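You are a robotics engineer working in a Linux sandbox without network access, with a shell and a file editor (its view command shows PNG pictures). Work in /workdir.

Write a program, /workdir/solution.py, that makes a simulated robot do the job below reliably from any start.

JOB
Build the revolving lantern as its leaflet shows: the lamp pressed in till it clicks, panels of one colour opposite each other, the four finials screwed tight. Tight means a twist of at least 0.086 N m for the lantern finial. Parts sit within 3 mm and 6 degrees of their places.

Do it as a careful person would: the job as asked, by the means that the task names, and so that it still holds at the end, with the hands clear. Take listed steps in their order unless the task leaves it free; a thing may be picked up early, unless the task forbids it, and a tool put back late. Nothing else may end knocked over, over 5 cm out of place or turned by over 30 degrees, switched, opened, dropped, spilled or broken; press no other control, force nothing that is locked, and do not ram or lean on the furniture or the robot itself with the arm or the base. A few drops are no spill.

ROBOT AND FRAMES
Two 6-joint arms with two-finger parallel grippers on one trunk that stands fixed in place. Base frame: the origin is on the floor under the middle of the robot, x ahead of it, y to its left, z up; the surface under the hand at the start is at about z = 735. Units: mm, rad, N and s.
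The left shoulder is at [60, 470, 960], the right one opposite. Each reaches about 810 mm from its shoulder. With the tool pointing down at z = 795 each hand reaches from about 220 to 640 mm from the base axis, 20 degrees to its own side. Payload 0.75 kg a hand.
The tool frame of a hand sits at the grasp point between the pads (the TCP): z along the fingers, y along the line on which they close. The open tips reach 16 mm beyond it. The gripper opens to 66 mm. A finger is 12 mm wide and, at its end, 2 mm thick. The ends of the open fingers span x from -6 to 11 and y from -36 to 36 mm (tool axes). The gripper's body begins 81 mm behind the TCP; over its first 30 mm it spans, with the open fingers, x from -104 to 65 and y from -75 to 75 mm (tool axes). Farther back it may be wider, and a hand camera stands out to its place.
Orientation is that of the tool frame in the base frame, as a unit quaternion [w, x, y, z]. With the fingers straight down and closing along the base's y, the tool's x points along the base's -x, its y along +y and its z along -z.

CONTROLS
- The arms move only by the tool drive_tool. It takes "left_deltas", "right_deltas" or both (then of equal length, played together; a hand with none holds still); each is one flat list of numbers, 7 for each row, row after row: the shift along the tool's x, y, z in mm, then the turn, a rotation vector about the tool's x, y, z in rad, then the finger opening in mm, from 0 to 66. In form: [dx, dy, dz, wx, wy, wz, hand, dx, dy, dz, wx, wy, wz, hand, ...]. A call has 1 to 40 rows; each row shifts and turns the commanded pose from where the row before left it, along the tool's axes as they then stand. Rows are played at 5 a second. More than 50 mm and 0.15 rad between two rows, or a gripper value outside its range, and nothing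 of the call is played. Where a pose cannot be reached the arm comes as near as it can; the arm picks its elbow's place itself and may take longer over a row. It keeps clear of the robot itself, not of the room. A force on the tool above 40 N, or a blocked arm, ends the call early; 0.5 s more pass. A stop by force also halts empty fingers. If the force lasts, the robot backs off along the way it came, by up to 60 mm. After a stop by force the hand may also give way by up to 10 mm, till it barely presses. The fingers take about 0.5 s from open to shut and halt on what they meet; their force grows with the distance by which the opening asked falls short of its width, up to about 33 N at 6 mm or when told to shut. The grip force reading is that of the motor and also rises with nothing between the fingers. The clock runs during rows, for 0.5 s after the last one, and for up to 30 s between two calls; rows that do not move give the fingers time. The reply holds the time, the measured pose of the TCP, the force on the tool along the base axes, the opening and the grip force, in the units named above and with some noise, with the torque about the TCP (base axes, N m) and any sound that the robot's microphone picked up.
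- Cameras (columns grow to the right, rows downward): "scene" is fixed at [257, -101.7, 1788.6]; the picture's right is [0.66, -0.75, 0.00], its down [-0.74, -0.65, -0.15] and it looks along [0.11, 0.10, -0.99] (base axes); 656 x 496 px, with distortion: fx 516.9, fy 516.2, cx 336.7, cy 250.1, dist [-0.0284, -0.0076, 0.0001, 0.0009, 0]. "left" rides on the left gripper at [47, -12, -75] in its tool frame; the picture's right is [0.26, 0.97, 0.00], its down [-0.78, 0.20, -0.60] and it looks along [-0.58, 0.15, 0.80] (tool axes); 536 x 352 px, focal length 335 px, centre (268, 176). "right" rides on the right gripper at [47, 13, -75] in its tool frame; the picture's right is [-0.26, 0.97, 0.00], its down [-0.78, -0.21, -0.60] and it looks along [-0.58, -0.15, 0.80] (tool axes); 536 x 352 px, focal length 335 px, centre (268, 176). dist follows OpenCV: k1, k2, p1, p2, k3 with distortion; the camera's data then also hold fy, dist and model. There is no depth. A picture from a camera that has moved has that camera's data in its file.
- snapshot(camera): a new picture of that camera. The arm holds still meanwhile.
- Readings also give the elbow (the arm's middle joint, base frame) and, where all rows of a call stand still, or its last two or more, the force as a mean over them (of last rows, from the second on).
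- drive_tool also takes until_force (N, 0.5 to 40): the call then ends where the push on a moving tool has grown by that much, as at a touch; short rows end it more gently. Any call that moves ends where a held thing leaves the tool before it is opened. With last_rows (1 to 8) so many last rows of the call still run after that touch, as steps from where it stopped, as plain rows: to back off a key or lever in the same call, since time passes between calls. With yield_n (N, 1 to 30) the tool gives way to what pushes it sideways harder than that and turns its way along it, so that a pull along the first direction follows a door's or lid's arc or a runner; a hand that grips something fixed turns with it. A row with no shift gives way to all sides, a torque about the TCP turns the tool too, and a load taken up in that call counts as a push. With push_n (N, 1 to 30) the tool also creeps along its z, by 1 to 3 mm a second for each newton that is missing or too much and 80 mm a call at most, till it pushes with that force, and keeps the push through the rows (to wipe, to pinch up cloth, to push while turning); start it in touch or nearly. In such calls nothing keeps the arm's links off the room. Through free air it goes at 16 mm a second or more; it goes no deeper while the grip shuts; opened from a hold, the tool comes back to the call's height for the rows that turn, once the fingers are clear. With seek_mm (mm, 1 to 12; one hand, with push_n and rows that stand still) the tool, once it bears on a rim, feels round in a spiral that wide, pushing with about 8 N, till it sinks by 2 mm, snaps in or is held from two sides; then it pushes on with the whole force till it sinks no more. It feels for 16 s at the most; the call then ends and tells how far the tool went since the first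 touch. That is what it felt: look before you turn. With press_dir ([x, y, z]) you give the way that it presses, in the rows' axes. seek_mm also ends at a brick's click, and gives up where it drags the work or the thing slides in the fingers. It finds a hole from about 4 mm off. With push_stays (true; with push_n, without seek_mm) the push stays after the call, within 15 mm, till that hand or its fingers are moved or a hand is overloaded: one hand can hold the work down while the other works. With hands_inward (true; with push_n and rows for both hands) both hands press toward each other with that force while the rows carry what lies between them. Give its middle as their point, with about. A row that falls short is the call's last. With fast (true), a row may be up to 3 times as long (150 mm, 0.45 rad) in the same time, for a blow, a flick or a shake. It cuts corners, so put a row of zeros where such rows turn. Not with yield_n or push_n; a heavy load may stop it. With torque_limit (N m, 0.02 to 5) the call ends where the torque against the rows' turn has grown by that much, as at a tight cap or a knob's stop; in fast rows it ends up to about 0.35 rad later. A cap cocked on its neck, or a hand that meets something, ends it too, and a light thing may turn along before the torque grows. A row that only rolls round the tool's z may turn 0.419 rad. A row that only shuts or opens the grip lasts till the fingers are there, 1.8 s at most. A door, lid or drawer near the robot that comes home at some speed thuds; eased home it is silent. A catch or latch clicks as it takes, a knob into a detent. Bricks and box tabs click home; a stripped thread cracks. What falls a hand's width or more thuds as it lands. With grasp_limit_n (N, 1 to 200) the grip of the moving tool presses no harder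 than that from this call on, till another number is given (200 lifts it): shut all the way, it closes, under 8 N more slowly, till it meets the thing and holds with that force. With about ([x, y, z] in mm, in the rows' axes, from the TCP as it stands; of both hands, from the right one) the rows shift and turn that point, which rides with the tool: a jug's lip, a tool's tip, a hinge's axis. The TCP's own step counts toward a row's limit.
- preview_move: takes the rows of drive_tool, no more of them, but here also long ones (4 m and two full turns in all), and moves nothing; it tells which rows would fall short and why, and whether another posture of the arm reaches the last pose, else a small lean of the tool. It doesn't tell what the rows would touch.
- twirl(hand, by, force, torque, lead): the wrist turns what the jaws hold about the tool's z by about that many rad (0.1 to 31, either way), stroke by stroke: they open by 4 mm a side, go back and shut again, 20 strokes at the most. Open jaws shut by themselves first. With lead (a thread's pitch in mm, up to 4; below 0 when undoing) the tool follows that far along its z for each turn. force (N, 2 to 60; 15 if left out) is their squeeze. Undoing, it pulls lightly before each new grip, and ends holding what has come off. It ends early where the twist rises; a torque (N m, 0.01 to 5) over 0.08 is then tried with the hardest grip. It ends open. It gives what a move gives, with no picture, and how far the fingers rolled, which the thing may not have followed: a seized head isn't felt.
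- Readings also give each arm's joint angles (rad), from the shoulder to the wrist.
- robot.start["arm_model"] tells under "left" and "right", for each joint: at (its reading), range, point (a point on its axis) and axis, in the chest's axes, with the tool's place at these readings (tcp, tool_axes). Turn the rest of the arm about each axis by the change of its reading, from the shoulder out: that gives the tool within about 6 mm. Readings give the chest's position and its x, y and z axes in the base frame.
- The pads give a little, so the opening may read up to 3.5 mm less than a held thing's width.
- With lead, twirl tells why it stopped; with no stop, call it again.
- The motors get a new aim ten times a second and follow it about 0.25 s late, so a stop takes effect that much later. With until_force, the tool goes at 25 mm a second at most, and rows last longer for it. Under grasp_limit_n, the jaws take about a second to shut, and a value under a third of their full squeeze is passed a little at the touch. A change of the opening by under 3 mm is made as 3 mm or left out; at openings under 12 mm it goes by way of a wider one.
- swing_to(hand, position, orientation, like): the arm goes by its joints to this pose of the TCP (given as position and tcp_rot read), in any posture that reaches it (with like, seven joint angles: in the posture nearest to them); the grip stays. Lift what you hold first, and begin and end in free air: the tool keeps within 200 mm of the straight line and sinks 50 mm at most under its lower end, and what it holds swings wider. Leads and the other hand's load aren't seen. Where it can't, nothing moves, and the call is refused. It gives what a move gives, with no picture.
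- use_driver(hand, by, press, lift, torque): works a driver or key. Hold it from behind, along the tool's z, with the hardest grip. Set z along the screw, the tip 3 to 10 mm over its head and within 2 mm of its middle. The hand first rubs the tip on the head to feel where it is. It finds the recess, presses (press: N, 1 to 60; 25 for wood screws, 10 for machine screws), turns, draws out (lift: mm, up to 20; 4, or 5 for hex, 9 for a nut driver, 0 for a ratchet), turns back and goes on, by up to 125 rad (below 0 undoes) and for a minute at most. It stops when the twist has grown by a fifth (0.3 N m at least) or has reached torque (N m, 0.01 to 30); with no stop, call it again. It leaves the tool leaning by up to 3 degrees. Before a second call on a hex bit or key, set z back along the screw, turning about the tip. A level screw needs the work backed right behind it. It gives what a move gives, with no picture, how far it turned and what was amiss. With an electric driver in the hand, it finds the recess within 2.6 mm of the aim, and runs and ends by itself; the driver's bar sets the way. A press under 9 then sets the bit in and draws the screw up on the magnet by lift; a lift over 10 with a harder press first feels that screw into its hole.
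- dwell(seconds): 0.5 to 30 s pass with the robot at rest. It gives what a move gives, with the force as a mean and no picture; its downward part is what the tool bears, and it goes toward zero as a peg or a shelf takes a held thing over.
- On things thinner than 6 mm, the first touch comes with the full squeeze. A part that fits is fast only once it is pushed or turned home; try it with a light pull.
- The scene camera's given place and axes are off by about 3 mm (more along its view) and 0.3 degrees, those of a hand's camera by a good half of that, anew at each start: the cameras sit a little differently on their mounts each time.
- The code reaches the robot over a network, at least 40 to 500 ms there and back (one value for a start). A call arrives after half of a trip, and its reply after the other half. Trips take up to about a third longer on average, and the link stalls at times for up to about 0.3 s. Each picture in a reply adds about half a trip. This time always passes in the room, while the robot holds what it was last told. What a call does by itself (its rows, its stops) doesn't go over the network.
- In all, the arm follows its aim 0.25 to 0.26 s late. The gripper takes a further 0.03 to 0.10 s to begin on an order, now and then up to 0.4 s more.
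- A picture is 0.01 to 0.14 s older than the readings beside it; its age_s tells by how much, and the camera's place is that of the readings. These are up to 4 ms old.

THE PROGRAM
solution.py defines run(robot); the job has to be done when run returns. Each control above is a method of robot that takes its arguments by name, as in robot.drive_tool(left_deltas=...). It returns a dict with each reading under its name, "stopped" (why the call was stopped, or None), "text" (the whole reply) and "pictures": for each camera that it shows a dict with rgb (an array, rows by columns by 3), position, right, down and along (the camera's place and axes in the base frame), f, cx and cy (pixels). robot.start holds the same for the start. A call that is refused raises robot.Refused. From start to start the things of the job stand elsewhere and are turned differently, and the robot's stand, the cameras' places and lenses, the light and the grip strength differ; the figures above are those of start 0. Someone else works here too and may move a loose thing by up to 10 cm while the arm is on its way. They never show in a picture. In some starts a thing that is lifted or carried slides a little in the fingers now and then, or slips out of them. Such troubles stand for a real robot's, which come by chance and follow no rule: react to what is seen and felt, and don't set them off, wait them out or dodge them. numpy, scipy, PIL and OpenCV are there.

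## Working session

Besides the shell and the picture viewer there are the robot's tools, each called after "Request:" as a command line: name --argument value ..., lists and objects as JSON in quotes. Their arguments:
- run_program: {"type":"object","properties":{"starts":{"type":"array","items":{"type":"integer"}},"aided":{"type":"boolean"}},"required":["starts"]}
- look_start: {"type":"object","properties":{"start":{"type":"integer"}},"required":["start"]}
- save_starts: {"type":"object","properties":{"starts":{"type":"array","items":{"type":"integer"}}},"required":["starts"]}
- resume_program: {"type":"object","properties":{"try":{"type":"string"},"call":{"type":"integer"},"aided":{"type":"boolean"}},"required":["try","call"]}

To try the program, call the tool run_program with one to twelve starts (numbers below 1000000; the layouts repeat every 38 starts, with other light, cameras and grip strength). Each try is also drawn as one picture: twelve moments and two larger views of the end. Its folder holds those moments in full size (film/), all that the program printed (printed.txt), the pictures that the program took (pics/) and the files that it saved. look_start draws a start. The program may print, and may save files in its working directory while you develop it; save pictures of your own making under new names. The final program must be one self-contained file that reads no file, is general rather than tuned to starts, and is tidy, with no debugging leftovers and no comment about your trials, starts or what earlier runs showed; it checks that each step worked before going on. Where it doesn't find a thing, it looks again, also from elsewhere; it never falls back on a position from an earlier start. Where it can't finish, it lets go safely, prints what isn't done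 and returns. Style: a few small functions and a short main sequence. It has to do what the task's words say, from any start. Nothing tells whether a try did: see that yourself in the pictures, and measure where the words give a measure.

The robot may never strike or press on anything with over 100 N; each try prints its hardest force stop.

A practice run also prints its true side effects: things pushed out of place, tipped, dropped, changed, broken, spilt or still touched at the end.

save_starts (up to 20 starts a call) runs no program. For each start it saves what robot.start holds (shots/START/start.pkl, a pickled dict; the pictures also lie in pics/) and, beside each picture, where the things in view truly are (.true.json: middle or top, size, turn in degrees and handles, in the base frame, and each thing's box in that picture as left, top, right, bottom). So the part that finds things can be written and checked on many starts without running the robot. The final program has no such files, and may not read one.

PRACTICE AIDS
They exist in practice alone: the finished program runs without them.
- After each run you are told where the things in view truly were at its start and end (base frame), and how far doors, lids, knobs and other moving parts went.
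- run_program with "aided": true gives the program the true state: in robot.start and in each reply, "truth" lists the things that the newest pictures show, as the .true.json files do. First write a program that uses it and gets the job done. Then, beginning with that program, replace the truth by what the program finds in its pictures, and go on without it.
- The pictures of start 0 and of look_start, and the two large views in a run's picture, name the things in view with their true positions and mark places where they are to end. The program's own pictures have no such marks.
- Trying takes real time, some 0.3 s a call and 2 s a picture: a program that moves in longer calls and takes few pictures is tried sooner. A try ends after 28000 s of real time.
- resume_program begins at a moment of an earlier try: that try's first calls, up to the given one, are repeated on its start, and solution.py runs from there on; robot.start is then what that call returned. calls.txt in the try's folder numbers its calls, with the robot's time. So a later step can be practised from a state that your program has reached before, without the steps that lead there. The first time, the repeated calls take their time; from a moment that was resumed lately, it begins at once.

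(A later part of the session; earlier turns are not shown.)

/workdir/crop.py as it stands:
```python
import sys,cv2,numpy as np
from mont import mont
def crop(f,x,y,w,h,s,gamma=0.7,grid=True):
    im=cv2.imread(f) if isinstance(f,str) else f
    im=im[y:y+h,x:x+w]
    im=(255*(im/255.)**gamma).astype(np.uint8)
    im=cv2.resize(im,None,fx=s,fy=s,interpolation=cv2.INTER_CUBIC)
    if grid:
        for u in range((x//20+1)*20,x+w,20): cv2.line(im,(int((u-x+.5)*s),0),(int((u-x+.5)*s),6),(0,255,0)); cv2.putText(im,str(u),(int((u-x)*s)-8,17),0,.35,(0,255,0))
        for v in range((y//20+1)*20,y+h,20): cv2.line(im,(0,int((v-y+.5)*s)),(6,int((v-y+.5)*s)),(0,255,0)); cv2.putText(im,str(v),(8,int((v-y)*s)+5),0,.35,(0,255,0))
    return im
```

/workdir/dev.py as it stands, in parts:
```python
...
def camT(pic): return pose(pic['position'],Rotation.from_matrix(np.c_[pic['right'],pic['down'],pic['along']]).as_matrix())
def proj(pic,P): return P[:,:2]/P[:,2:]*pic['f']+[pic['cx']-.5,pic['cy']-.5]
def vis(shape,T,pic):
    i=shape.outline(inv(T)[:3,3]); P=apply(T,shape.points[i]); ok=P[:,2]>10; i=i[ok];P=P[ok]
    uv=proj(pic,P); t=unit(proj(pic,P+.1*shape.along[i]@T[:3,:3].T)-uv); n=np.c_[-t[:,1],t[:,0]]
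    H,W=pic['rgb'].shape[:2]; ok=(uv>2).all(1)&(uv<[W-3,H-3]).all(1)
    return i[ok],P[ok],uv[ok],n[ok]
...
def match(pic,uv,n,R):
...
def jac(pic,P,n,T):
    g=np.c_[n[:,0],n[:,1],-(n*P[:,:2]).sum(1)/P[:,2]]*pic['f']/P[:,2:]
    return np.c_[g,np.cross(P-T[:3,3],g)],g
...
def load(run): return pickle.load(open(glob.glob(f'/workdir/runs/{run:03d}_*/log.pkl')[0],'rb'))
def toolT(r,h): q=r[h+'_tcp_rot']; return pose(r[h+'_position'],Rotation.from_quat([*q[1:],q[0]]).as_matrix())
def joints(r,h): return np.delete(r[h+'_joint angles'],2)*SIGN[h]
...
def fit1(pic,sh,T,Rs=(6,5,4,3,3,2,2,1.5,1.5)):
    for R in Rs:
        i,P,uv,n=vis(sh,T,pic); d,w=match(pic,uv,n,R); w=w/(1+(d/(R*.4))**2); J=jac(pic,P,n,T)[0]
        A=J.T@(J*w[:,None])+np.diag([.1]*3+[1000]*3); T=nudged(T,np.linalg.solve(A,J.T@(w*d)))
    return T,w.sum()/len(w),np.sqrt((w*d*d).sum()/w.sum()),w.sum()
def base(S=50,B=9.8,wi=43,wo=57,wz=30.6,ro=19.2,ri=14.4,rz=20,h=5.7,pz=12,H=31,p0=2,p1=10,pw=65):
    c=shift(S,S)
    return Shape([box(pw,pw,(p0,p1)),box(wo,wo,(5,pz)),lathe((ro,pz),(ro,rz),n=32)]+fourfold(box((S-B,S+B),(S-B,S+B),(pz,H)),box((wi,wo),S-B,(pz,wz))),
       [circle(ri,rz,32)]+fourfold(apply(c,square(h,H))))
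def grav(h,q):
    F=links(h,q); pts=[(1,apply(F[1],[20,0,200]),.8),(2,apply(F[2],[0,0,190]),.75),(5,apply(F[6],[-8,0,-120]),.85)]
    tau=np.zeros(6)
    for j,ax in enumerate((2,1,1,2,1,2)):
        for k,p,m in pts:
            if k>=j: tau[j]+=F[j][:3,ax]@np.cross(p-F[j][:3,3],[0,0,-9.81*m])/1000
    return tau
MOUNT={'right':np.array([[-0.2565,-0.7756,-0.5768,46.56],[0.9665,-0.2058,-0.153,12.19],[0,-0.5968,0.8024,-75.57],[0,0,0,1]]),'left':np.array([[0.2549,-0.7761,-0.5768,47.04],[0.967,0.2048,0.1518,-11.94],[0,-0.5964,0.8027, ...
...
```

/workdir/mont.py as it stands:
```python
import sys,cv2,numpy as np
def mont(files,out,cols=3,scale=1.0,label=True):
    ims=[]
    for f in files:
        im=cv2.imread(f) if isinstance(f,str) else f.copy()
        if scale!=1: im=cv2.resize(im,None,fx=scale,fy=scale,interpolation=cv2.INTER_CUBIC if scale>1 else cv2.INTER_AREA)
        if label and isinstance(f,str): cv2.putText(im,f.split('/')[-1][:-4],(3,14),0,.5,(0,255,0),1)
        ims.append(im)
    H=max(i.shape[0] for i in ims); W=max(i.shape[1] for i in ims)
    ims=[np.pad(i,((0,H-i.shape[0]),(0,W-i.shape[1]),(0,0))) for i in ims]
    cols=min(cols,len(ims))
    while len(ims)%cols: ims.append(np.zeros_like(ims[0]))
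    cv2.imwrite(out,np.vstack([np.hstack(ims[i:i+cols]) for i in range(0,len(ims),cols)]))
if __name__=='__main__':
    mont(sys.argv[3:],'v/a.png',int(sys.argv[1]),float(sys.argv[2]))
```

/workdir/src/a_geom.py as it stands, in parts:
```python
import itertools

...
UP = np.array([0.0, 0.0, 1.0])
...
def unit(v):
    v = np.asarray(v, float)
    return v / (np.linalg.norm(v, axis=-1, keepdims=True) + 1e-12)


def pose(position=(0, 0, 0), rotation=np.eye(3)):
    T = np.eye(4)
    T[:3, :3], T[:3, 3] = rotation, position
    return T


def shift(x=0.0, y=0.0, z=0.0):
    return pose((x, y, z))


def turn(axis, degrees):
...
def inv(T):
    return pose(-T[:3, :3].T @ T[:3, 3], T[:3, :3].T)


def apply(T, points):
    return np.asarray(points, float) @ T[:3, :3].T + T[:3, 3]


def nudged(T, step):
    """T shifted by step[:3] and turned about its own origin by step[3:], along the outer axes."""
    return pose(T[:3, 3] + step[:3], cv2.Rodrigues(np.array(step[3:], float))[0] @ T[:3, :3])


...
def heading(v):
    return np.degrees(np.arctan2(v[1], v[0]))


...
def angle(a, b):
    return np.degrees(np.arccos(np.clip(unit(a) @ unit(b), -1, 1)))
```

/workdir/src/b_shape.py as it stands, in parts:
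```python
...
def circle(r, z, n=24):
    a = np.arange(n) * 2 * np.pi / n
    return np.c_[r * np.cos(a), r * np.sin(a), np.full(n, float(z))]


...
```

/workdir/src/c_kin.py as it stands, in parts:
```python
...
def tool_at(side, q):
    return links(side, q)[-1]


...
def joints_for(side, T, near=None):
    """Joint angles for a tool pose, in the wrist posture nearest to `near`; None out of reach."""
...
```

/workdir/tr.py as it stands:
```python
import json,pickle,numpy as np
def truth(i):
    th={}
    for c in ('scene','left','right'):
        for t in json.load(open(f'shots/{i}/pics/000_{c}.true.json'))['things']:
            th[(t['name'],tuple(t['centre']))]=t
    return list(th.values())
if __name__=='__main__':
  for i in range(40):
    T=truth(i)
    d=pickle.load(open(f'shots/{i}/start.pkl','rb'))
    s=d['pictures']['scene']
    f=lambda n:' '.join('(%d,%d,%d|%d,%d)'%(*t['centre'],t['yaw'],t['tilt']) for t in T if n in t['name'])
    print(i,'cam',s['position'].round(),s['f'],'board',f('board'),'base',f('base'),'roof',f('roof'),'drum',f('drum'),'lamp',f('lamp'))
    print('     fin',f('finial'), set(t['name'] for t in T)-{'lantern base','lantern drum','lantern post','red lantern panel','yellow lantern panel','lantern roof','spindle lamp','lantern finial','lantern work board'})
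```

View /workdir/v/a.png

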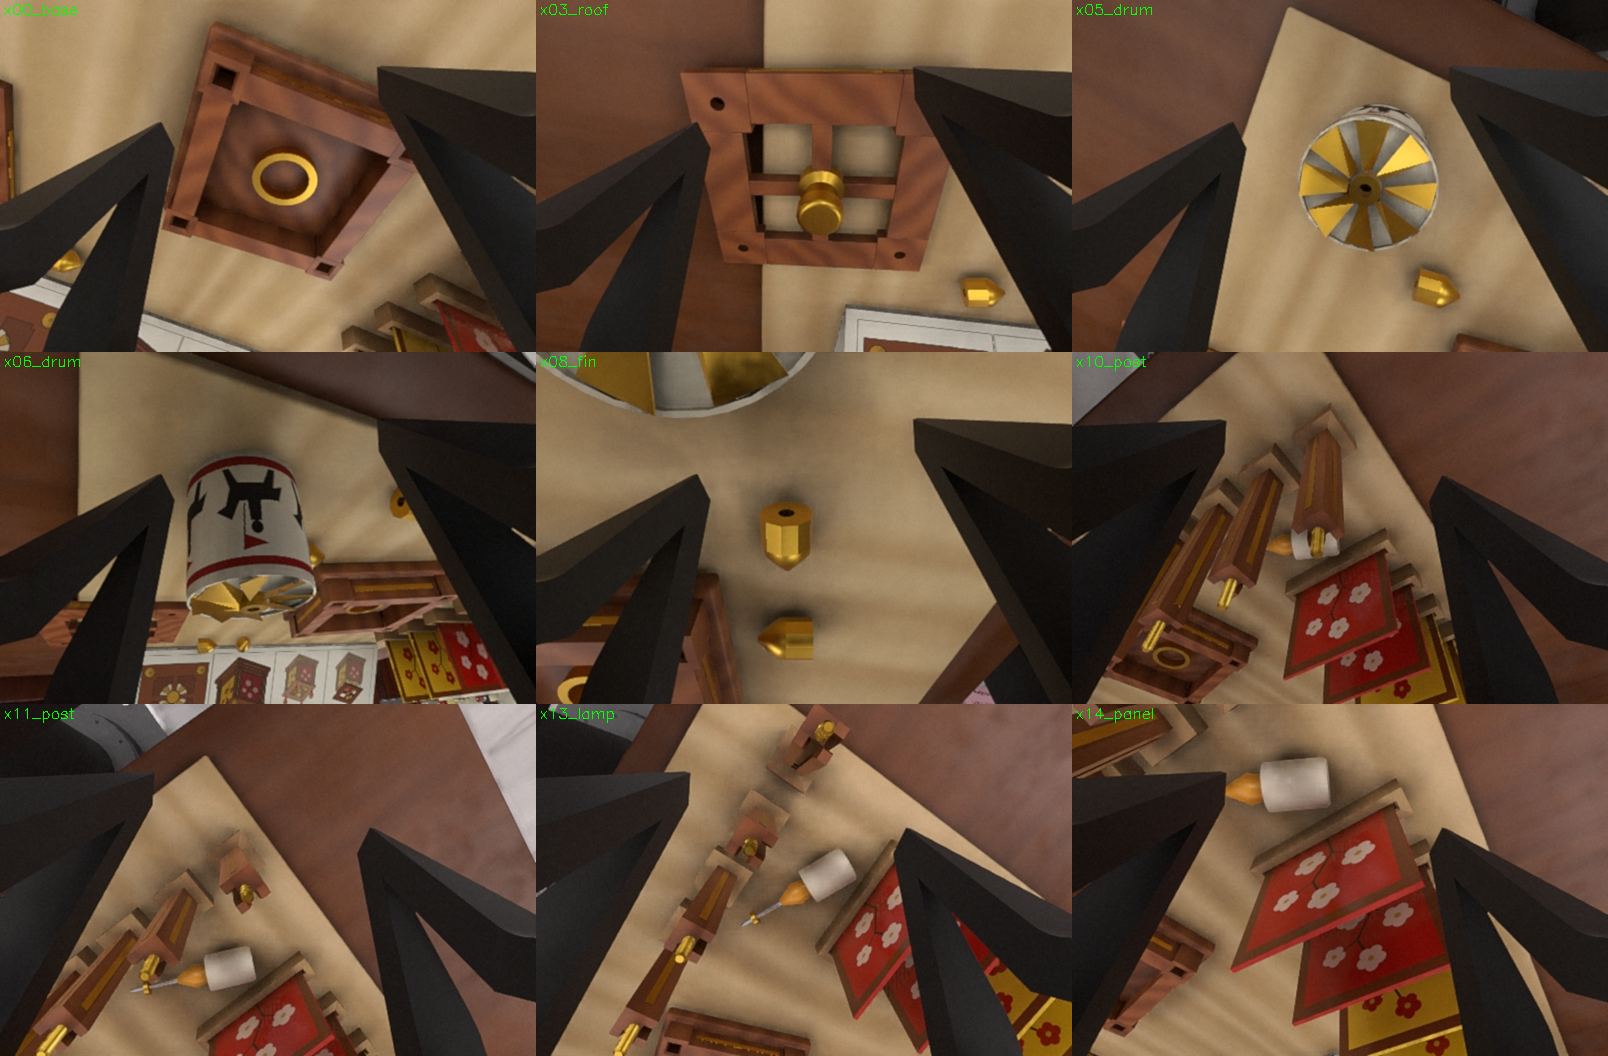

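```bash
cd /workdir && cat > g10.py <<'E'
from dev import *
from scipy.optimize import least_squares
L=[l for l in load(6) if l['tag']=='cal']; Ts=pickle.load(open('cal6.pkl','rb'))
sh=base(wz=31,h=4.7,pz=12.5,p0=2.3)
Ts=[fit1(l['pic'],sh,T,(2,1.5,1.5))[0] for l,T in zip(L,Ts)]
S=np.array([1,1,1,57.3,57.3,57.3])
for h in ('right','left'):
  I=[k for k,l in enumerate(L) if l['cam']==h]
  A=[tool_at(h,joints(L[k]['r'],h)) for k in I]; B=[toolT(L[k]['r'],h) for k in I]; C=[camT(L[k]['pic'])@inv(MOUNT[h]) for k in I]
  for n,X,Y in (('j-t',A,B),('j-c',A,C),('t-c',B,C)):
    g=np.array([gap(x,y)*S for x,y in zip(X,Y)]); print(h,n,g.mean(0),g.std(0))
  W=[]
  for k in I:
    i,P,uv,n=vis(sh,Ts[k],L[k]['pic']); d,w=match(L[k]['pic'],uv,n,1.5); J=jac(L[k]['pic'],P,n,Ts[k])[0]; Cv=np.linalg.inv(J.T@(J*w[:,None])/2**2)+np.diag([.2**2]*3+[0]*3); W.append(np.linalg.cholesky(np.linalg.inv(Cv)).T)
  for nm,X in (('j',A),('t',B),('c',C)):
    Q=[joints_for(h,x,joints(L[k]['r'],h)) for x,k in zip(X,I)]; G=np.array([grav(h,q) for q in Q])
    def res(x,raw=False):
        TB=nudged(shift(438,-57,744)@turn('z',11),[x[0],x[1],0,0,0,np.radians(x[2])]); r=[]
        M=nudged(MOUNT[h],np.r_[x[9:12],np.radians(x[12:15])])
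        for k,q,g,w in zip(I,Q,G,W):
            e=gap(Ts[k],inv(tool_at(h,q+np.radians(x[3:9]+x[15:21]*g))@M)@TB); r.append(e if raw else w@e)
        return np.array(r) if raw else np.r_[np.ravel(r),x[:3]/.3,x[3:9]/4,x[9:12]/2,x[12:15]/.3,x[15:21]/1]
    s=least_squares(res,np.zeros(21)); e=res(s.x,True); x=s.x
    print(nm,'cost %.0f'%s.cost,'rms',np.sqrt((e**2).mean(0))*S,'mount',x[9:15],'sag',x[15:])
E
python g10.py
```

```text
right j-t [-0.26 -0.14  0.11  0.02  0.01 -0.04] [0.31 0.24 0.29 0.06 0.05 0.06]
right j-c [-0.08  0.18  0.11  0.02  0.02 -0.04] [0.32 0.26 0.29 0.07 0.08 0.08]
right t-c [ 0.18  0.32  0.   -0.    0.01 -0.  ] [0.36 0.31 0.18 0.07 0.07 0.09]
j cost 187 rms [0.45 0.4  0.43 0.3  0.27 0.19] mount [-0.64 -1.1  -3.34 -0.    0.26  0.04] sag [ 0.    0.03 -0.2  -0.36  0.35 -0.97]
t cost 150 rms [0.32 0.34 0.46 0.29 0.24 0.2 ] mount [-0.21 -1.03 -3.42  0.01  0.23  0.04] sag [ 0.    0.   -0.15 -0.37  0.46 -0.51]
c cost 95 rms [0.27 0.24 0.51 0.3  0.24 0.13] mount [-0.9  -1.11 -3.23  0.01  0.26  0.04] sag [-0.    0.01 -0.12 -0.33  0.33 -0.19]
left j-t [-0.19  0.29  0.13 -0.03 -0.01  0.03] [0.34 0.24 0.39 0.06 0.05 0.07]
left j-c [ 0.03  0.34  0.2  -0.03  0.    0.03] [0.51 0.32 0.42 0.05 0.05 0.05]
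left t-c [ 0.22  0.04  0.08 -0.    0.01  0.  ] [0.21 0.38 0.16 0.05 0.04 0.04]
j cost 84 rms [0.5  0.45 0.61 0.22 0.17 0.09] mount [-0.05  1.11 -2.31 -0.24  0.15 -0.03] sag [-0.    0.01 -0.3  -0.29  0.3  -0.5 ]
t cost 27 rms [0.18 0.24 0.55 0.19 0.14 0.09] mount [ 0.2   1.86 -2.77 -0.13  0.16 -0.04] sag [ 0.    0.   -0.05 -0.07  0.45 -0.12]
c cost 17 rms [0.15 0.1  0.54 0.19 0.13 0.05] mount [ 0.15  1.86 -3.27 -0.2   0.16 -0.04] sag [-0.    0.01 -0.18 -0.39  0.21  0.16]
```

```bash
cd /workdir && cat > g11.py <<'E'
from dev import *
L=load(6)
pic=L[47]['pic']; print(L[47]['cam'],[L[k]['r'][L[k]['cam']+'_grip_width'] for k in range(47,51)])
ims=[]
for k in (47,48,49,50):
  pic=L[k]['pic']; w=L[k]['r']['right_grip_width']/2
  im=(255*(pic['rgb'][...,::-1]/255.)**.5).astype(np.uint8); im=cv2.resize(im,None,fx=3,fy=3,interpolation=cv2.INTER_CUBIC)
  for m,col in (([0,0,0,0,0,0],(0,0,255)),([-.9,-1.11,-3.23,0,.0045,.0007],(0,255,0))):
    M=nudged(MOUNT['right'],np.array(m))
    P=np.array([[x,s*(w+t),16] for x in (-3,9) for s in (1,-1) for t in (0,2)])
    for u in proj(pic,apply(inv(M),P)): cv2.circle(im,tuple(np.round((u+.5)*3-.5).astype(int)),2,col,-1)
  ims.append(im[120:520,400:1250])
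mont(ims,'v/a.png',2)
E
python g11.py
```

```text
right [66.0, 39.9, 20.1, 0.0]
```

View /workdir/v/a.png

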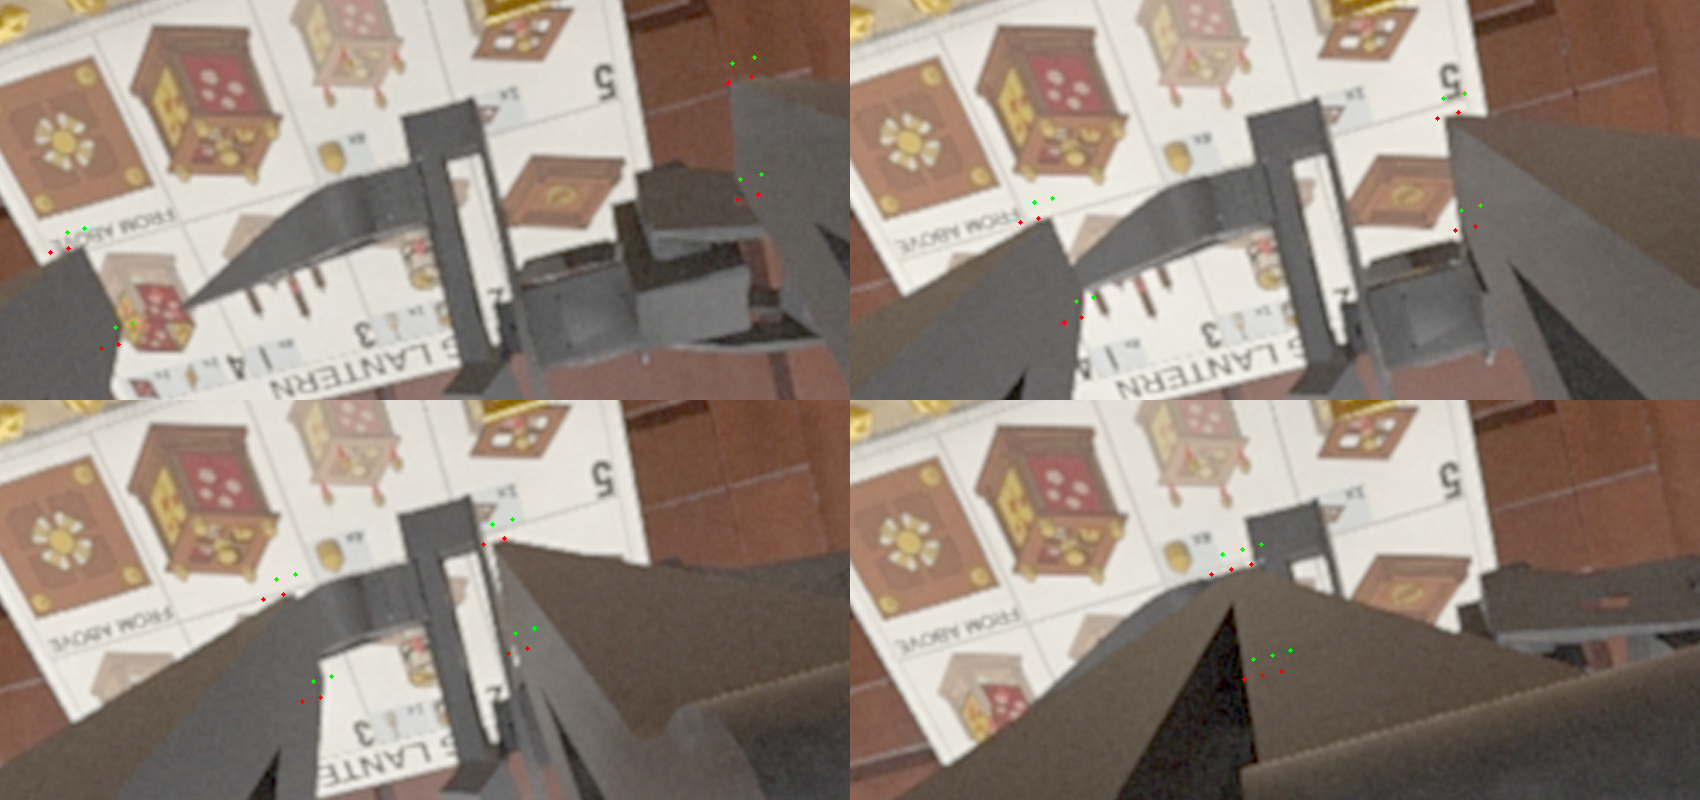

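```bash
cd /workdir
cat > src/b_shape.py <<'E'


# ---------------------------------------------------------------- shapes

def box(x, y, z):
    """Corners of a box; each side is a (from, to) pair or a half width."""
    return np.array(list(itertools.product(*[s if np.ndim(s) else (-s, s) for s in (x, y, z)])), float)


def circle(r, z, n=24):
    a = np.arange(n) * 2 * np.pi / n
    return np.c_[r * np.cos(a), r * np.sin(a), np.full(n, float(z))]


def lathe(*profile, n=24):
    return np.vstack([circle(r, z, n) for r, z in profile])


def square(half, z):
    return box(half, half, (z, z))[[0, 2, 6, 4]]


def moved(T, point_sets):
    return [apply(T, p) for p in point_sets]


def fourfold(*point_sets):
    return [p for a in (0, 90, 180, 270) for p in moved(turn("z", a), point_sets)]


class Shape:
    """Convex solids and closed lines drawn on them, with sample points on all their edges."""

    def __init__(self, solids, lines=(), spacing=2.0):
        hulls = [ConvexHull(s) for s in solids]
        faces = [np.unique(h.equations.round(5), axis=0) for h in hulls]
        self.solids = [s[h.vertices] for s, h in zip(solids, hulls)]
        self.corners = np.vstack(self.solids)
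        self.middle = (self.corners.min(0) + self.corners.max(0)) / 2
        self.radius = np.linalg.norm(self.corners - self.middle, axis=1).max()
        self.planes = np.vstack(faces)
        self.first = np.cumsum([0] + [len(f) for f in faces[:-1]])
        edges = [e for h in hulls for e in self.hull_edges(h)]
        edges += [(a, b, UP, UP) for line in lines for a, b in zip(line, np.roll(line, 1, 0))]
        rows = []
        for a, b, n1, n2 in edges:
            n, along = max(1, round(np.linalg.norm(b - a) / spacing)), unit(b - a)
            rows += [(a + (b - a) * (i + 0.5) / n, along, n1, n2) for i in range(n)]
        points, along, n1, n2 = np.array(rows).transpose(1, 0, 2)
        bend = (n1 * n2).sum(1)
        filled = sum(self.depth(points + 0.1 * d) < 0 for d in (n1 - n2, n2 - n1, n1 + n2))
        keep = (bend > 0.5) | (filled % 2 == 0)
        self.points, self.along, self.n1, self.n2 = points[keep], along[keep], n1[keep], n2[keep]
        self.smooth = ((bend > 0.75) & (bend < 0.99999))[keep]
        self.sparse = self.points[np.unique((self.points / 5).round(), axis=0, return_index=True)[1]]

    @staticmethod
    def hull_edges(hull):
        for i, (corners, others) in enumerate(zip(hull.simplices, hull.neighbors)):
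            for k, j in enumerate(others):
                n1, n2 = hull.equations[i, :3], hull.equations[j, :3]
                if i < j and n1 @ n2 < 0.9999:
                    yield (*hull.points[np.delete(corners, k)], n1, n2)

    def depth(self, points):
        """About how far each point lies outside the shape; below 0 inside it."""
        d = self.planes[:, :3] @ points.T + self.planes[:, 3:]
        return np.min([faces.max(0) for faces in np.split(d, self.first[1:])], axis=0)

    def hides(self, points, eye):
        """Which of the points the shape hides from the eye."""
        outside = points @ self.planes[:, :3].T + self.planes[:, 3] + 0.05
        rate = (eye - points) @ self.planes[:, :3].T + 1e-9
        at = -outside / rate
        enter = np.maximum.reduceat(np.where(rate < 0, at, 0), self.first, axis=1)
        leave = np.minimum.reduceat(np.where(rate > 0, at, 1), self.first, axis=1)
        return (np.maximum(enter, 0) < np.minimum(leave, 1)).any(1)

    def outline(self, eye):
        """Indices of the edge samples that show from the eye."""
        ray = eye - self.points
        grazed = (ray * self.n1).sum(1) * (ray * self.n2).sum(1) < 0
        index = np.flatnonzero(~self.smooth | grazed)
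        return index[~self.hides(self.points[index], eye)]


def clearance(shape, at, others, enough=30.0):
    """Least distance, up to `enough`, from a shape at a pose to other (shape, pose) pairs."""
    least = enough
    for other, there in others:
        T = inv(there) @ at
        if np.linalg.norm(apply(T, shape.middle) - other.middle) < shape.radius + other.radius + enough:
            for a, b, move in ((shape, other, T), (other, shape, inv(T))):
                points = apply(move, a.sparse)
                near = (points > b.corners.min(0) - enough) & (points < b.corners.max(0) + enough)
                if near.all(1).any():
                    least = min(least, b.depth(points[near.all(1)]).min())
    return least
E
cat > src/d_parts.py <<'E'


# ---------------------------------------------------------------- the kit

TABLE_Z, BOARD_Z = 735.0, 744.0
BOARD = box((-74, 546), (-369, 180), (-9, 0))
POST_HOLDERS = [shift(0, 50 * k, 20) @ turn("z", -90) for k in range(4)]
PANEL_HOLDERS = [shift(102.5 + 48 * k, 90.2, 0) @ turn("z", 90) for k in range(4)]
LEAFLET = np.array([(x, y, z) for y in (-315, 125) for x, z in ((340, 0), (546, 0), (546, 260), (480, 260))], float)
CORNER = shift(50, 50)


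def lying(height, step, lean=90):
    return [shift(z=height) @ turn("z", a) @ turn("y", lean) for a in range(0, 360, step)]


def standing(*yaws):
    return [turn("z", a) for a in yaws]


@dataclass(eq=False)
class Kind:
    """A sort of part: its shape, its colour marks and the poses in which it rests on a top."""
    name: str
    shape: Shape
    marks: dict
    rests: list
    layer: str = "light"


BASE = Kind("base",
            Shape([box(65, 65, (2.3, 10)), box(57, 57, (0, 12.5)), lathe((19.2, 12.5), (19.2, 20.2), n=32)]
                  + fourfold(apply(CORNER, box(9.8, 9.8, (12.5, 31))), box((43, 57), 40.2, (12.5, 31))),
                  [circle(14.3, 20.2, 32)] + fourfold(apply(CORNER, square(4.7, 31)))),
            {"brown": np.vstack([circle(50, 31, 4), circle(33, 12.5, 8), circle(4, 12.5, 4)]),
             "gold": circle(16.7, 20.2, 12)},
            standing(*range(0, 90, 4)))
ROOF = Kind("roof",
            Shape(fourfold(box((35, 65), (35, 65), (0, 8)), box((40, 65), 35, (0, 8)))
                  + [box(40, 5, (0, 8)), box(5, 40, (0, 8)), lathe((12.5, 8), (7.5, 15)),
                     lathe((7.5, 15), (7.5, 20)), lathe((10, 20), (12, 22), (12, 30), (10, 32))],
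                  fourfold(apply(CORNER, circle(3.3, 8, 12)))),
            {"brown": np.vstack([circle(52, 8, 12), square(58, 8)]), "gold": lathe((5, 30), (5, 15), n=4)},
            standing(*range(0, 90, 4)))
DRUM = Kind("drum",
            Shape([lathe((27, 0), (27, 57), n=32), lathe((6.3, 57), (6.3, 62))]),
            {"bright": lathe((12, 57), (20, 57), n=12), "gold": circle(3, 60, 4)},
            standing(0))
LAMP = Kind("lamp",
            Shape([lathe((13, 0), (14, 1), (14, 36), (13, 37)), lathe((7, 37), (9, 47), (2.7, 60.5), n=16),
                   lathe((1.35, 60.5), (1.35, 93), (0.3, 97), n=12), lathe((4.7, 83.5), (4.7, 86.5), n=16)],
                  spacing=1.5),
            {"white": lathe((7, 7), (7, 18), (7, 30), n=4), "gold": lathe((2, 45), (2, 52), n=4)},
            standing(0) + lying(14, 8))
FINIAL = Kind("finial",
              Shape([lathe((9.3, 0), (9.3, 14.6), (6.1, 19.4), (3, 22), (0.3, 25), n=20)], spacing=1),
              {"gold": lathe((6, 3), (6, 12), (2, 19), n=6)},
              standing(0) + lying(9, 15) + lying(16.3, 30, 128), "gold")
POST = Kind("post",
            Shape([box((-8, 3), (-8, 3), (0, 105)), box((3, 8), (-8, -3), (0, 105)),
                   box((-8, -3), (3, 8), (0, 105)), box((2.99, 8), (2.99, 8), (0, 105)),
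                   box(4.4, 4.4, (-18, 0)), lathe((2.5, 105), (2.5, 120), (1.5, 121), n=16)]),
            {"brown": lathe((3, 10), (3, 50), (3, 95), n=4), "gold": lathe((0.5, 111), (0.5, 117), n=3)},
            lying(8, 6))
PANEL = Kind("panel",
             Shape([box(46.5, 1.5, (0, 103))]),
             {"vivid": np.vstack([box(x, (0, 0), (15, 88))[[0, 1, 4, 5]] for x in (10, 32)])},
             [T @ turn("z", 90) for T in lying(1.5, 6)[:30]])
HOLDERS = [box(16, (50 * k - 16, 50 * k + 16), (0, 20)) for k in range(4)]
HOLDERS += [apply(T, box(55, 6.5, (0, 17.5))) for T in PANEL_HOLDERS]
BENCH = Kind("work board", Shape([BOARD, LEAFLET] + HOLDERS, spacing=5), {}, [])
RACKS = Kind("racks",
             Shape([BOARD] + HOLDERS + [apply(T, box(8, 8, (0, 105))) for T in POST_HOLDERS]
                   + [apply(T, PANEL.shape.corners) for T in PANEL_HOLDERS], spacing=5),
             {"brown": np.vstack([apply(T, POST.marks["brown"]) for T in POST_HOLDERS]),
              "vivid": np.vstack([apply(T, PANEL.marks["vivid"]) for T in PANEL_HOLDERS]),
              "wood": np.array([(x, y, 0) for x in (-66, 150, 300) for y in (-361, -200, 172)], float)},
             standing(*np.arange(-8, 8.1, 1)))


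@dataclass(eq=False)
class Thing:
    kind: Kind
    pose: np.ndarray

    @property
    def body(self):
        return self.kind.shape, self.pose

    @property
    def middle(self):
        return apply(self.pose, self.kind.shape.middle)

    @property
    def upright(self):
        return angle(self.pose[:3, 2], UP) < 25
E
cat > src/e_view.py <<'E'


# ---------------------------------------------------------------- pictures

def ramp(x, low, high):
    return np.clip((x - low) / (high - low), 0, 1)


def camera_of(picture):
    axes = np.c_[picture["right"], picture["down"], picture["along"]]
    return pose(picture["position"], Rotation.from_matrix(axes).as_matrix())


class View:
    """A picture, prepared for finding edges and colours, with the place of its camera."""

    def __init__(self, picture, camera):
        self.camera = camera
        self.lens = np.array([[picture["f"], 0, picture["cx"] - 0.5],
                              [0, picture.get("fy", picture["f"]), picture["cy"] - 0.5], [0, 0, 1]])
        rgb = cv2.undistort(picture["rgb"], self.lens, np.array(picture.get("dist", [0.0] * 5))).astype(np.float32)
        red, green, blue = np.log(cv2.GaussianBlur(rgb, (0, 0), 0.8) + 6).transpose(2, 0, 1)
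        gold = ramp(green - blue, 0.5, 0.9)
        white = ramp(red - blue, 0.45, 0.3) * ramp(green, 4.2, 4.5)
        self.colours = {"gold": gold, "white": white, "bright": np.maximum(gold, white),
                        "brown": ramp(red - green, 0.28, 0.4) * (1 - gold),
                        "vivid": np.maximum(gold, ramp(red - green, 0.7, 0.9)),
                        "wood": ramp(red - green, 0.4, 0.3) * ramp(green - blue, 0.15, 0.25) * (1 - gold)}
        self.layers = {"light": cv2.GaussianBlur(np.sqrt(rgb * 255), (0, 0), 0.6),
                       "gold": np.dstack([60 * ramp(green - blue, 0.35, 0.95)] * 3)}
        grey = (red < 4.45) & (np.abs(red - blue) < 0.36) & (red - green < 0.22)
        grey = cv2.morphologyEx(grey.astype(np.uint8), cv2.MORPH_OPEN, np.ones((7, 7)))
        self.blind = cv2.dilate(grey, np.ones((7, 7))) > 0
        self.size = self.blind.shape[::-1]
        self.edge_maps = {}

    def project(self, points):
        p = apply(inv(self.camera), points) @ self.lens.T
        return p[:, :2] / np.maximum(p[:, 2:], 1)

    def covered(self, bodies, border=3):
        """The pixels that the (shape, pose) pairs take up."""
        mask = np.zeros(self.blind.shape, np.uint8)
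        for shape, at in bodies:
            for solid in moved(at, shape.solids):
                ahead = apply(inv(self.camera), solid)[:, 2]
                if ahead.max() > 20:
                    hull = cv2.convexHull(self.project(solid).round().clip(-30000, 30000).astype(np.int32))
                    cv2.fillConvexPoly(mask, hull, 1)
        return cv2.dilate(mask, np.ones((2 * border + 1,) * 2)) > 0

    def sees(self, points):
        uv = self.project(points).round().astype(int)
        inside = (uv > 2).all(1) & (uv < np.array(self.size) - 3).all(1)
        inside[inside] = ~self.blind[uv[inside, 1], uv[inside, 0]]
        return inside

    def normals(self, points, along):
        t = unit(self.project(points + 0.1 * along) - self.project(points))
        return np.c_[-t[:, 1], t[:, 0]]

    def edges(self, layer):
        """For each of twelve directions, a map of where the picture changes along it."""
        if layer not in self.edge_maps:
            gx, gy = (cv2.Sobel(self.layers[layer], -1, *d) / 8 for d in ((1, 0), (0, 1)))
            slopes = [np.linalg.norm(gx * math.cos(a) + gy * math.sin(a), axis=2)
                      for a in np.arange(12) * np.pi / 12]
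            self.edge_maps[layer] = [cv2.GaussianBlur(ramp(slopes[k] - slopes[k - 6], 1, 9), (0, 0), 1.2)
                                     for k in range(12)]
        return self.edge_maps[layer]

    def match(self, layer, uv, normals, reach):
        """How far along its normal each pixel lies from a clear edge, and how clear that is."""
        steps = np.arange(-reach - 1, reach + 1.01, 0.5)
        profile = 0
        for aside in (-1, 0, 1):
            at = uv[:, None] + aside * normals[:, None, ::-1] * (1, -1) + steps[:, None] * normals[:, None]
            profile += cv2.remap(self.layers[layer], at.astype(np.float32), None, cv2.INTER_LINEAR,
                                 borderMode=cv2.BORDER_REPLICATE) / 3
        slope = np.linalg.norm(profile[:, 2:] - profile[:, :-2], axis=2)
        before, here, after = slope[:, :-2], slope[:, 1:-1], slope[:, 2:]
        nearness = np.exp(-0.5 * (steps[2:-2] / (0.6 * reach)) ** 2)
        merit = ((here >= after) & (here > before)) * np.minimum(here, 25) * nearness
        best = np.arange(len(uv)), merit.argmax(1)
        vertex = 0.25 * (before - after)[best] / np.minimum((before - 2 * here + after)[best], -1e-6)
        weight = ramp(here[best], 3, 13) * (merit[best] > 0)
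        return np.where(weight > 0, steps[2:-2][best[1]] + vertex, 0), weight


def search(view, kind, rests, centre, span, known=()):
    """Slide the kind in each of its rests over a level area. Gives (score, pose) pairs, best first."""
    pitch = np.linalg.norm(centre - view.camera[:3, 3]) / view.lens[0, 0]
    half = (np.ones(2) * span / pitch).astype(int)
    size = tuple(2 * half + 1)
    hidden = view.blind | view.covered(known)
    maps = {name: np.where(hidden, 0.25, m).astype(np.float32)
            for name, m in [*enumerate(view.edges(kind.layer)), *view.colours.items()]}
    to_pixels = view.lens @ inv(view.camera)[:3]

    def mean(names, points):
        total = np.zeros(size[::-1], np.float32)
        for name, point in zip(names, points):
            H = to_pixels @ np.array([[pitch, 0, 0, 0], [0, pitch, 0, 0], [*point - pitch * np.r_[half, 0], 1]]).T
            total += cv2.warpPerspective(maps[name], H, size, flags=cv2.WARP_INVERSE_MAP, borderValue=0.25)
        return total / len(points)

    scores = []
    for rest in rests:
        T = pose(centre) @ rest
        index = kind.shape.outline(apply(inv(T), view.camera[:3, 3]))
        index = index[np.linspace(0, len(index) - 1, 60 + int(kind.shape.radius)).astype(int)]
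        points = apply(T, kind.shape.points[index])
        normals = view.normals(points, kind.shape.along[index] @ T[:3, :3].T)
        score = mean(np.round(heading(normals.T) / 15).astype(int) % 12, points)
        for colour, marks in kind.marks.items():
            score *= mean([colour] * len(marks), apply(T, marks)) ** (1 / len(kind.marks))
        scores.append(np.sqrt(score))
    best, which = np.max(scores, 0), np.argmax(scores, 0)
    peaks = np.argwhere(best == cv2.dilate(best, np.ones((2 * int(10 / pitch) + 1,) * 2)))
    peaks = sorted(map(tuple, peaks), key=lambda p: -best[p])[:12]
    return [(best[p], pose(centre + pitch * np.r_[p[::-1] - half, 0]) @ rests[which[p]]) for p in peaks]


def leverage(frame, points, gradients):
    """How much the pixels move as the points shift along, and turn about, the frame's axes."""
    gradients = gradients @ frame[:3, :3]
    return np.c_[gradients, np.cross(apply(inv(frame), points), gradients)]


def stepped(T, frame, step):
    return frame @ nudged(np.eye(4), step) @ inv(frame) @ T


def refine(views, free, around=(), reaches=(6, 5, 4, 3, 3, 2, 2, 1.5, 1.5)):
    """Fit poses to the edges in the views; the cameras of all views but the first may be off a little.

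    `free` lists (thing, frame, slack): how far (mm, degrees) the thing may be off along the frame's axes.
    Gives for each thing the share of its edges that were found, and the weight matrix of the fit.
    """
    things = [thing for thing, _, _ in free]
    starts = [thing.pose for thing in things] + [view.camera for view in views[1:]]
    frames = [frame for _, frame, _ in free] + [view.camera for view in views[1:]]
    slack = np.array([s for _, _, s in free] + [(1.5, 1.5, 1.5, 0.4, 0.4, 0.4)] * (len(views) - 1), float)
    slack[:, 3:] = np.radians(slack[:, 3:])
    prior, x, shown = 1 / slack.ravel() ** 2, np.zeros(slack.size), {}
    for round_, reach in enumerate(reaches):
        normal, pull, found = np.diag(prior), -prior * x, np.zeros((len(things), 2))
        for (v, view), (t, thing) in itertools.product(enumerate(views), enumerate(things)):
            if round_ % 3 == 0:
                shown[v, t] = showing(view, thing, [other.body for other in things if other is not thing] + [*around])
            index, shape = shown[v, t], thing.kind.shape
            if not len(index):
                continue
            points = apply(thing.pose, shape.points[index])
            normals = view.normals(points, shape.along[index] @ thing.pose[:3, :3].T)
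            miss, weight = view.match(thing.kind.layer, view.project(points), normals, reach)
            found[t] += (weight * (np.abs(miss) < 1)).sum(), len(index)
            weight = weight / (1 + (miss / (0.4 * reach)) ** 2) / (1 + len(index) / 150)
            p = apply(inv(view.camera), points)
            gradients = np.c_[normals, -(normals * p[:, :2]).sum(1) / p[:, 2]] * view.lens[0, 0] / p[:, 2:]
            gradients = gradients @ view.camera[:3, :3].T
            J = np.zeros((len(index), len(slack), 6))
            J[:, t] = leverage(frames[t], points, gradients)
            if v:
                J[:, len(things) + v - 1] = -leverage(frames[len(things) + v - 1], points, gradients)
            J = J.reshape(len(index), -1)
            normal += J.T @ (J * weight[:, None])
            pull += J.T @ (weight * miss)
        x += np.linalg.solve(normal, pull)
        poses = [stepped(*args) for args in zip(starts, frames, x.reshape(-1, 6))]
        for thing, T in zip(things, poses):
            thing.pose = T
        for view, T in zip(views[1:], poses[len(things):]):
            view.camera = T
    return found[:, 0] / (found[:, 1] + 5), normal


def showing(view, thing, others):
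    """Indices of the thing's edge samples that the view shows."""
    eye, shape = view.camera[:3, 3], thing.kind.shape
    index = shape.outline(apply(inv(thing.pose), eye))
    index = index[view.sees(apply(thing.pose, shape.points[index]))]
    for other, at in others:
        if len(index):
            index = index[~other.hides(apply(inv(at) @ thing.pose, shape.points[index]), apply(inv(at), eye))]
    return index
E
sed -i 's/^import itertools$/import itertools\nimport math\nfrom dataclasses import dataclass/' src/a_geom.py
cat > h.py <<'E'
import sys,pickle,glob,json,time,os
sys.path.insert(0,'/workdir')
for _f in sorted(glob.glob('/workdir/src/*.py')): exec(compile(open(_f).read(),_f,'exec'))
np.set_printoptions(precision=2,suppress=True,linewidth=170)
from mont import mont
def draw(view,things,s=2,gamma=.8,roi=None,around=(),col=(0,255,0),blind=False):
    im=(view.layers['light'][...,::-1]/255.)**(2*gamma)*255
    if blind: im[view.blind]*=[1.8,1,1]
    im=cv2.resize(im.clip(0,255).astype(np.uint8),None,fx=s,fy=s,interpolation=cv2.INTER_CUBIC)
    for t in things:
        i=showing(view,t,[o.body for o in things if o is not t]+list(around))
        if len(i):
          for u in view.project(apply(t.pose,t.kind.shape.points[i])):
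            x,y=np.round((u+.5)*s-.5).astype(int); im[y:y+1+(s>2),x:x+1+(s>2)]=col
    if roi: x,y,w,h=[int(a*s) for a in roi]; im=im[max(y,0):y+h,max(x,0):x+w]
    return im
def desc(T): return '(%.1f %.1f %.1f | yaw %.1f lean %.1f>%.0f)'%(*T[:3,3],heading(T[:3,0]),angle(T[:3,2],UP),heading(T[:3,2]))
E
cat > t1.py <<'E'
from h import *
from tr import truth
ims=[]
for i in map(int,sys.argv[1:]) if sys.argv[1:] else range(38):
    t0=time.time(); s=pickle.load(open(f'shots/{i}/start.pkl','rb'))['pictures']['scene']; v=View(s,camera_of(s)); TT=truth(i)
    sc,T=search(v,RACKS,RACKS.rests,np.array([360,40,744.]),(100,120))[0]; r=Thing(RACKS,T)
    q=refine([v],[(r,pose(T[:3,3]),(9,9,1,.2,.2,3))],reaches=(3,2,2,1.5))[0]
    posts=np.array([t['centre'] for t in TT if 'post' in t['name']]); P=np.array([apply(r.pose@H,[0,0,51]) for H in POST_HOLDERS])
    out='%d racks %.2f %.2f e%.0f'%(i,sc,q[0],max(np.linalg.norm(P[:,:2]-p[:2],axis=1).min() for p in posts))
    things=[Thing(BENCH,r.pose)]; known=[(Shape([LEAFLET]+RACKS.shape.solids[1:],spacing=50),r.pose)]
    for k,n in ((BASE,1),(ROOF,1),(DRUM,1),(LAMP,1),(FINIAL,4)):
        res=search(v,k,k.rests,np.array([480,0,744.]),(260,480),known); C=np.array([t['centre'] for t in TT if t['name'].endswith(k.name)]).reshape(-1,3); out+=' | '+k.name
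        for j,(sc,T) in enumerate(res[:n+1]):
            t=Thing(k,T); e=np.linalg.norm(C[:,:2]-t.middle[:2],axis=1).min() if len(C) else 999
            out+=' %.2f%s'%(sc,'(%d)'%e if e<25 else 'X')
            if j<n and sc>.5: things.append(t); known.append(t.body)
    print(out,'%.0fs'%(time.time()-t0),flush=True); ims.append(draw(v,things,1.25,blind=True))
mont(ims[:4],'v/a.png',2)
E
python t1.py 0 6 13 37
```

```text
0 racks 0.60 0.76 e6 | base 0.57(3) 0.38X | roof 0.75(6) 0.32X | drum 0.42(3) 0.32(21) | lamp 0.65(3) 0.41X | finial 0.84(4) 0.82(4) 0.81(3) 0.80(9) 0.80(10) 8s
6 racks 0.63 0.82 e2 | base 0.69(3) 0.46X | roof 0.70(2) 0.37X | drum 0.68(1) 0.47(17) | lamp 0.47(2) 0.45(9) | finial 0.88(0) 0.88(10) 0.87(10) 0.87(3) 0.87(8) 13s
13 racks 0.70 0.69 e10 | base 0.54(17) 0.47X | roof 0.73(7) 0.36X | drum 0.52(8) 0.36X | lamp 0.44X 0.41X | finial 0.84(9) 0.83(7) 0.80(12) 0.79(8) 0.79(9) 8s
37 racks 0.66 0.53 e12 | base 0.53(19) 0.47X | roof 0.74(10) 0.38X | drum 0.56(9) 0.42(21) | lamp 0.52X 0.37X | finial 0.83(11) 0.82(10) 0.81(10) 0.79(8) 0.76(12) 10s
```

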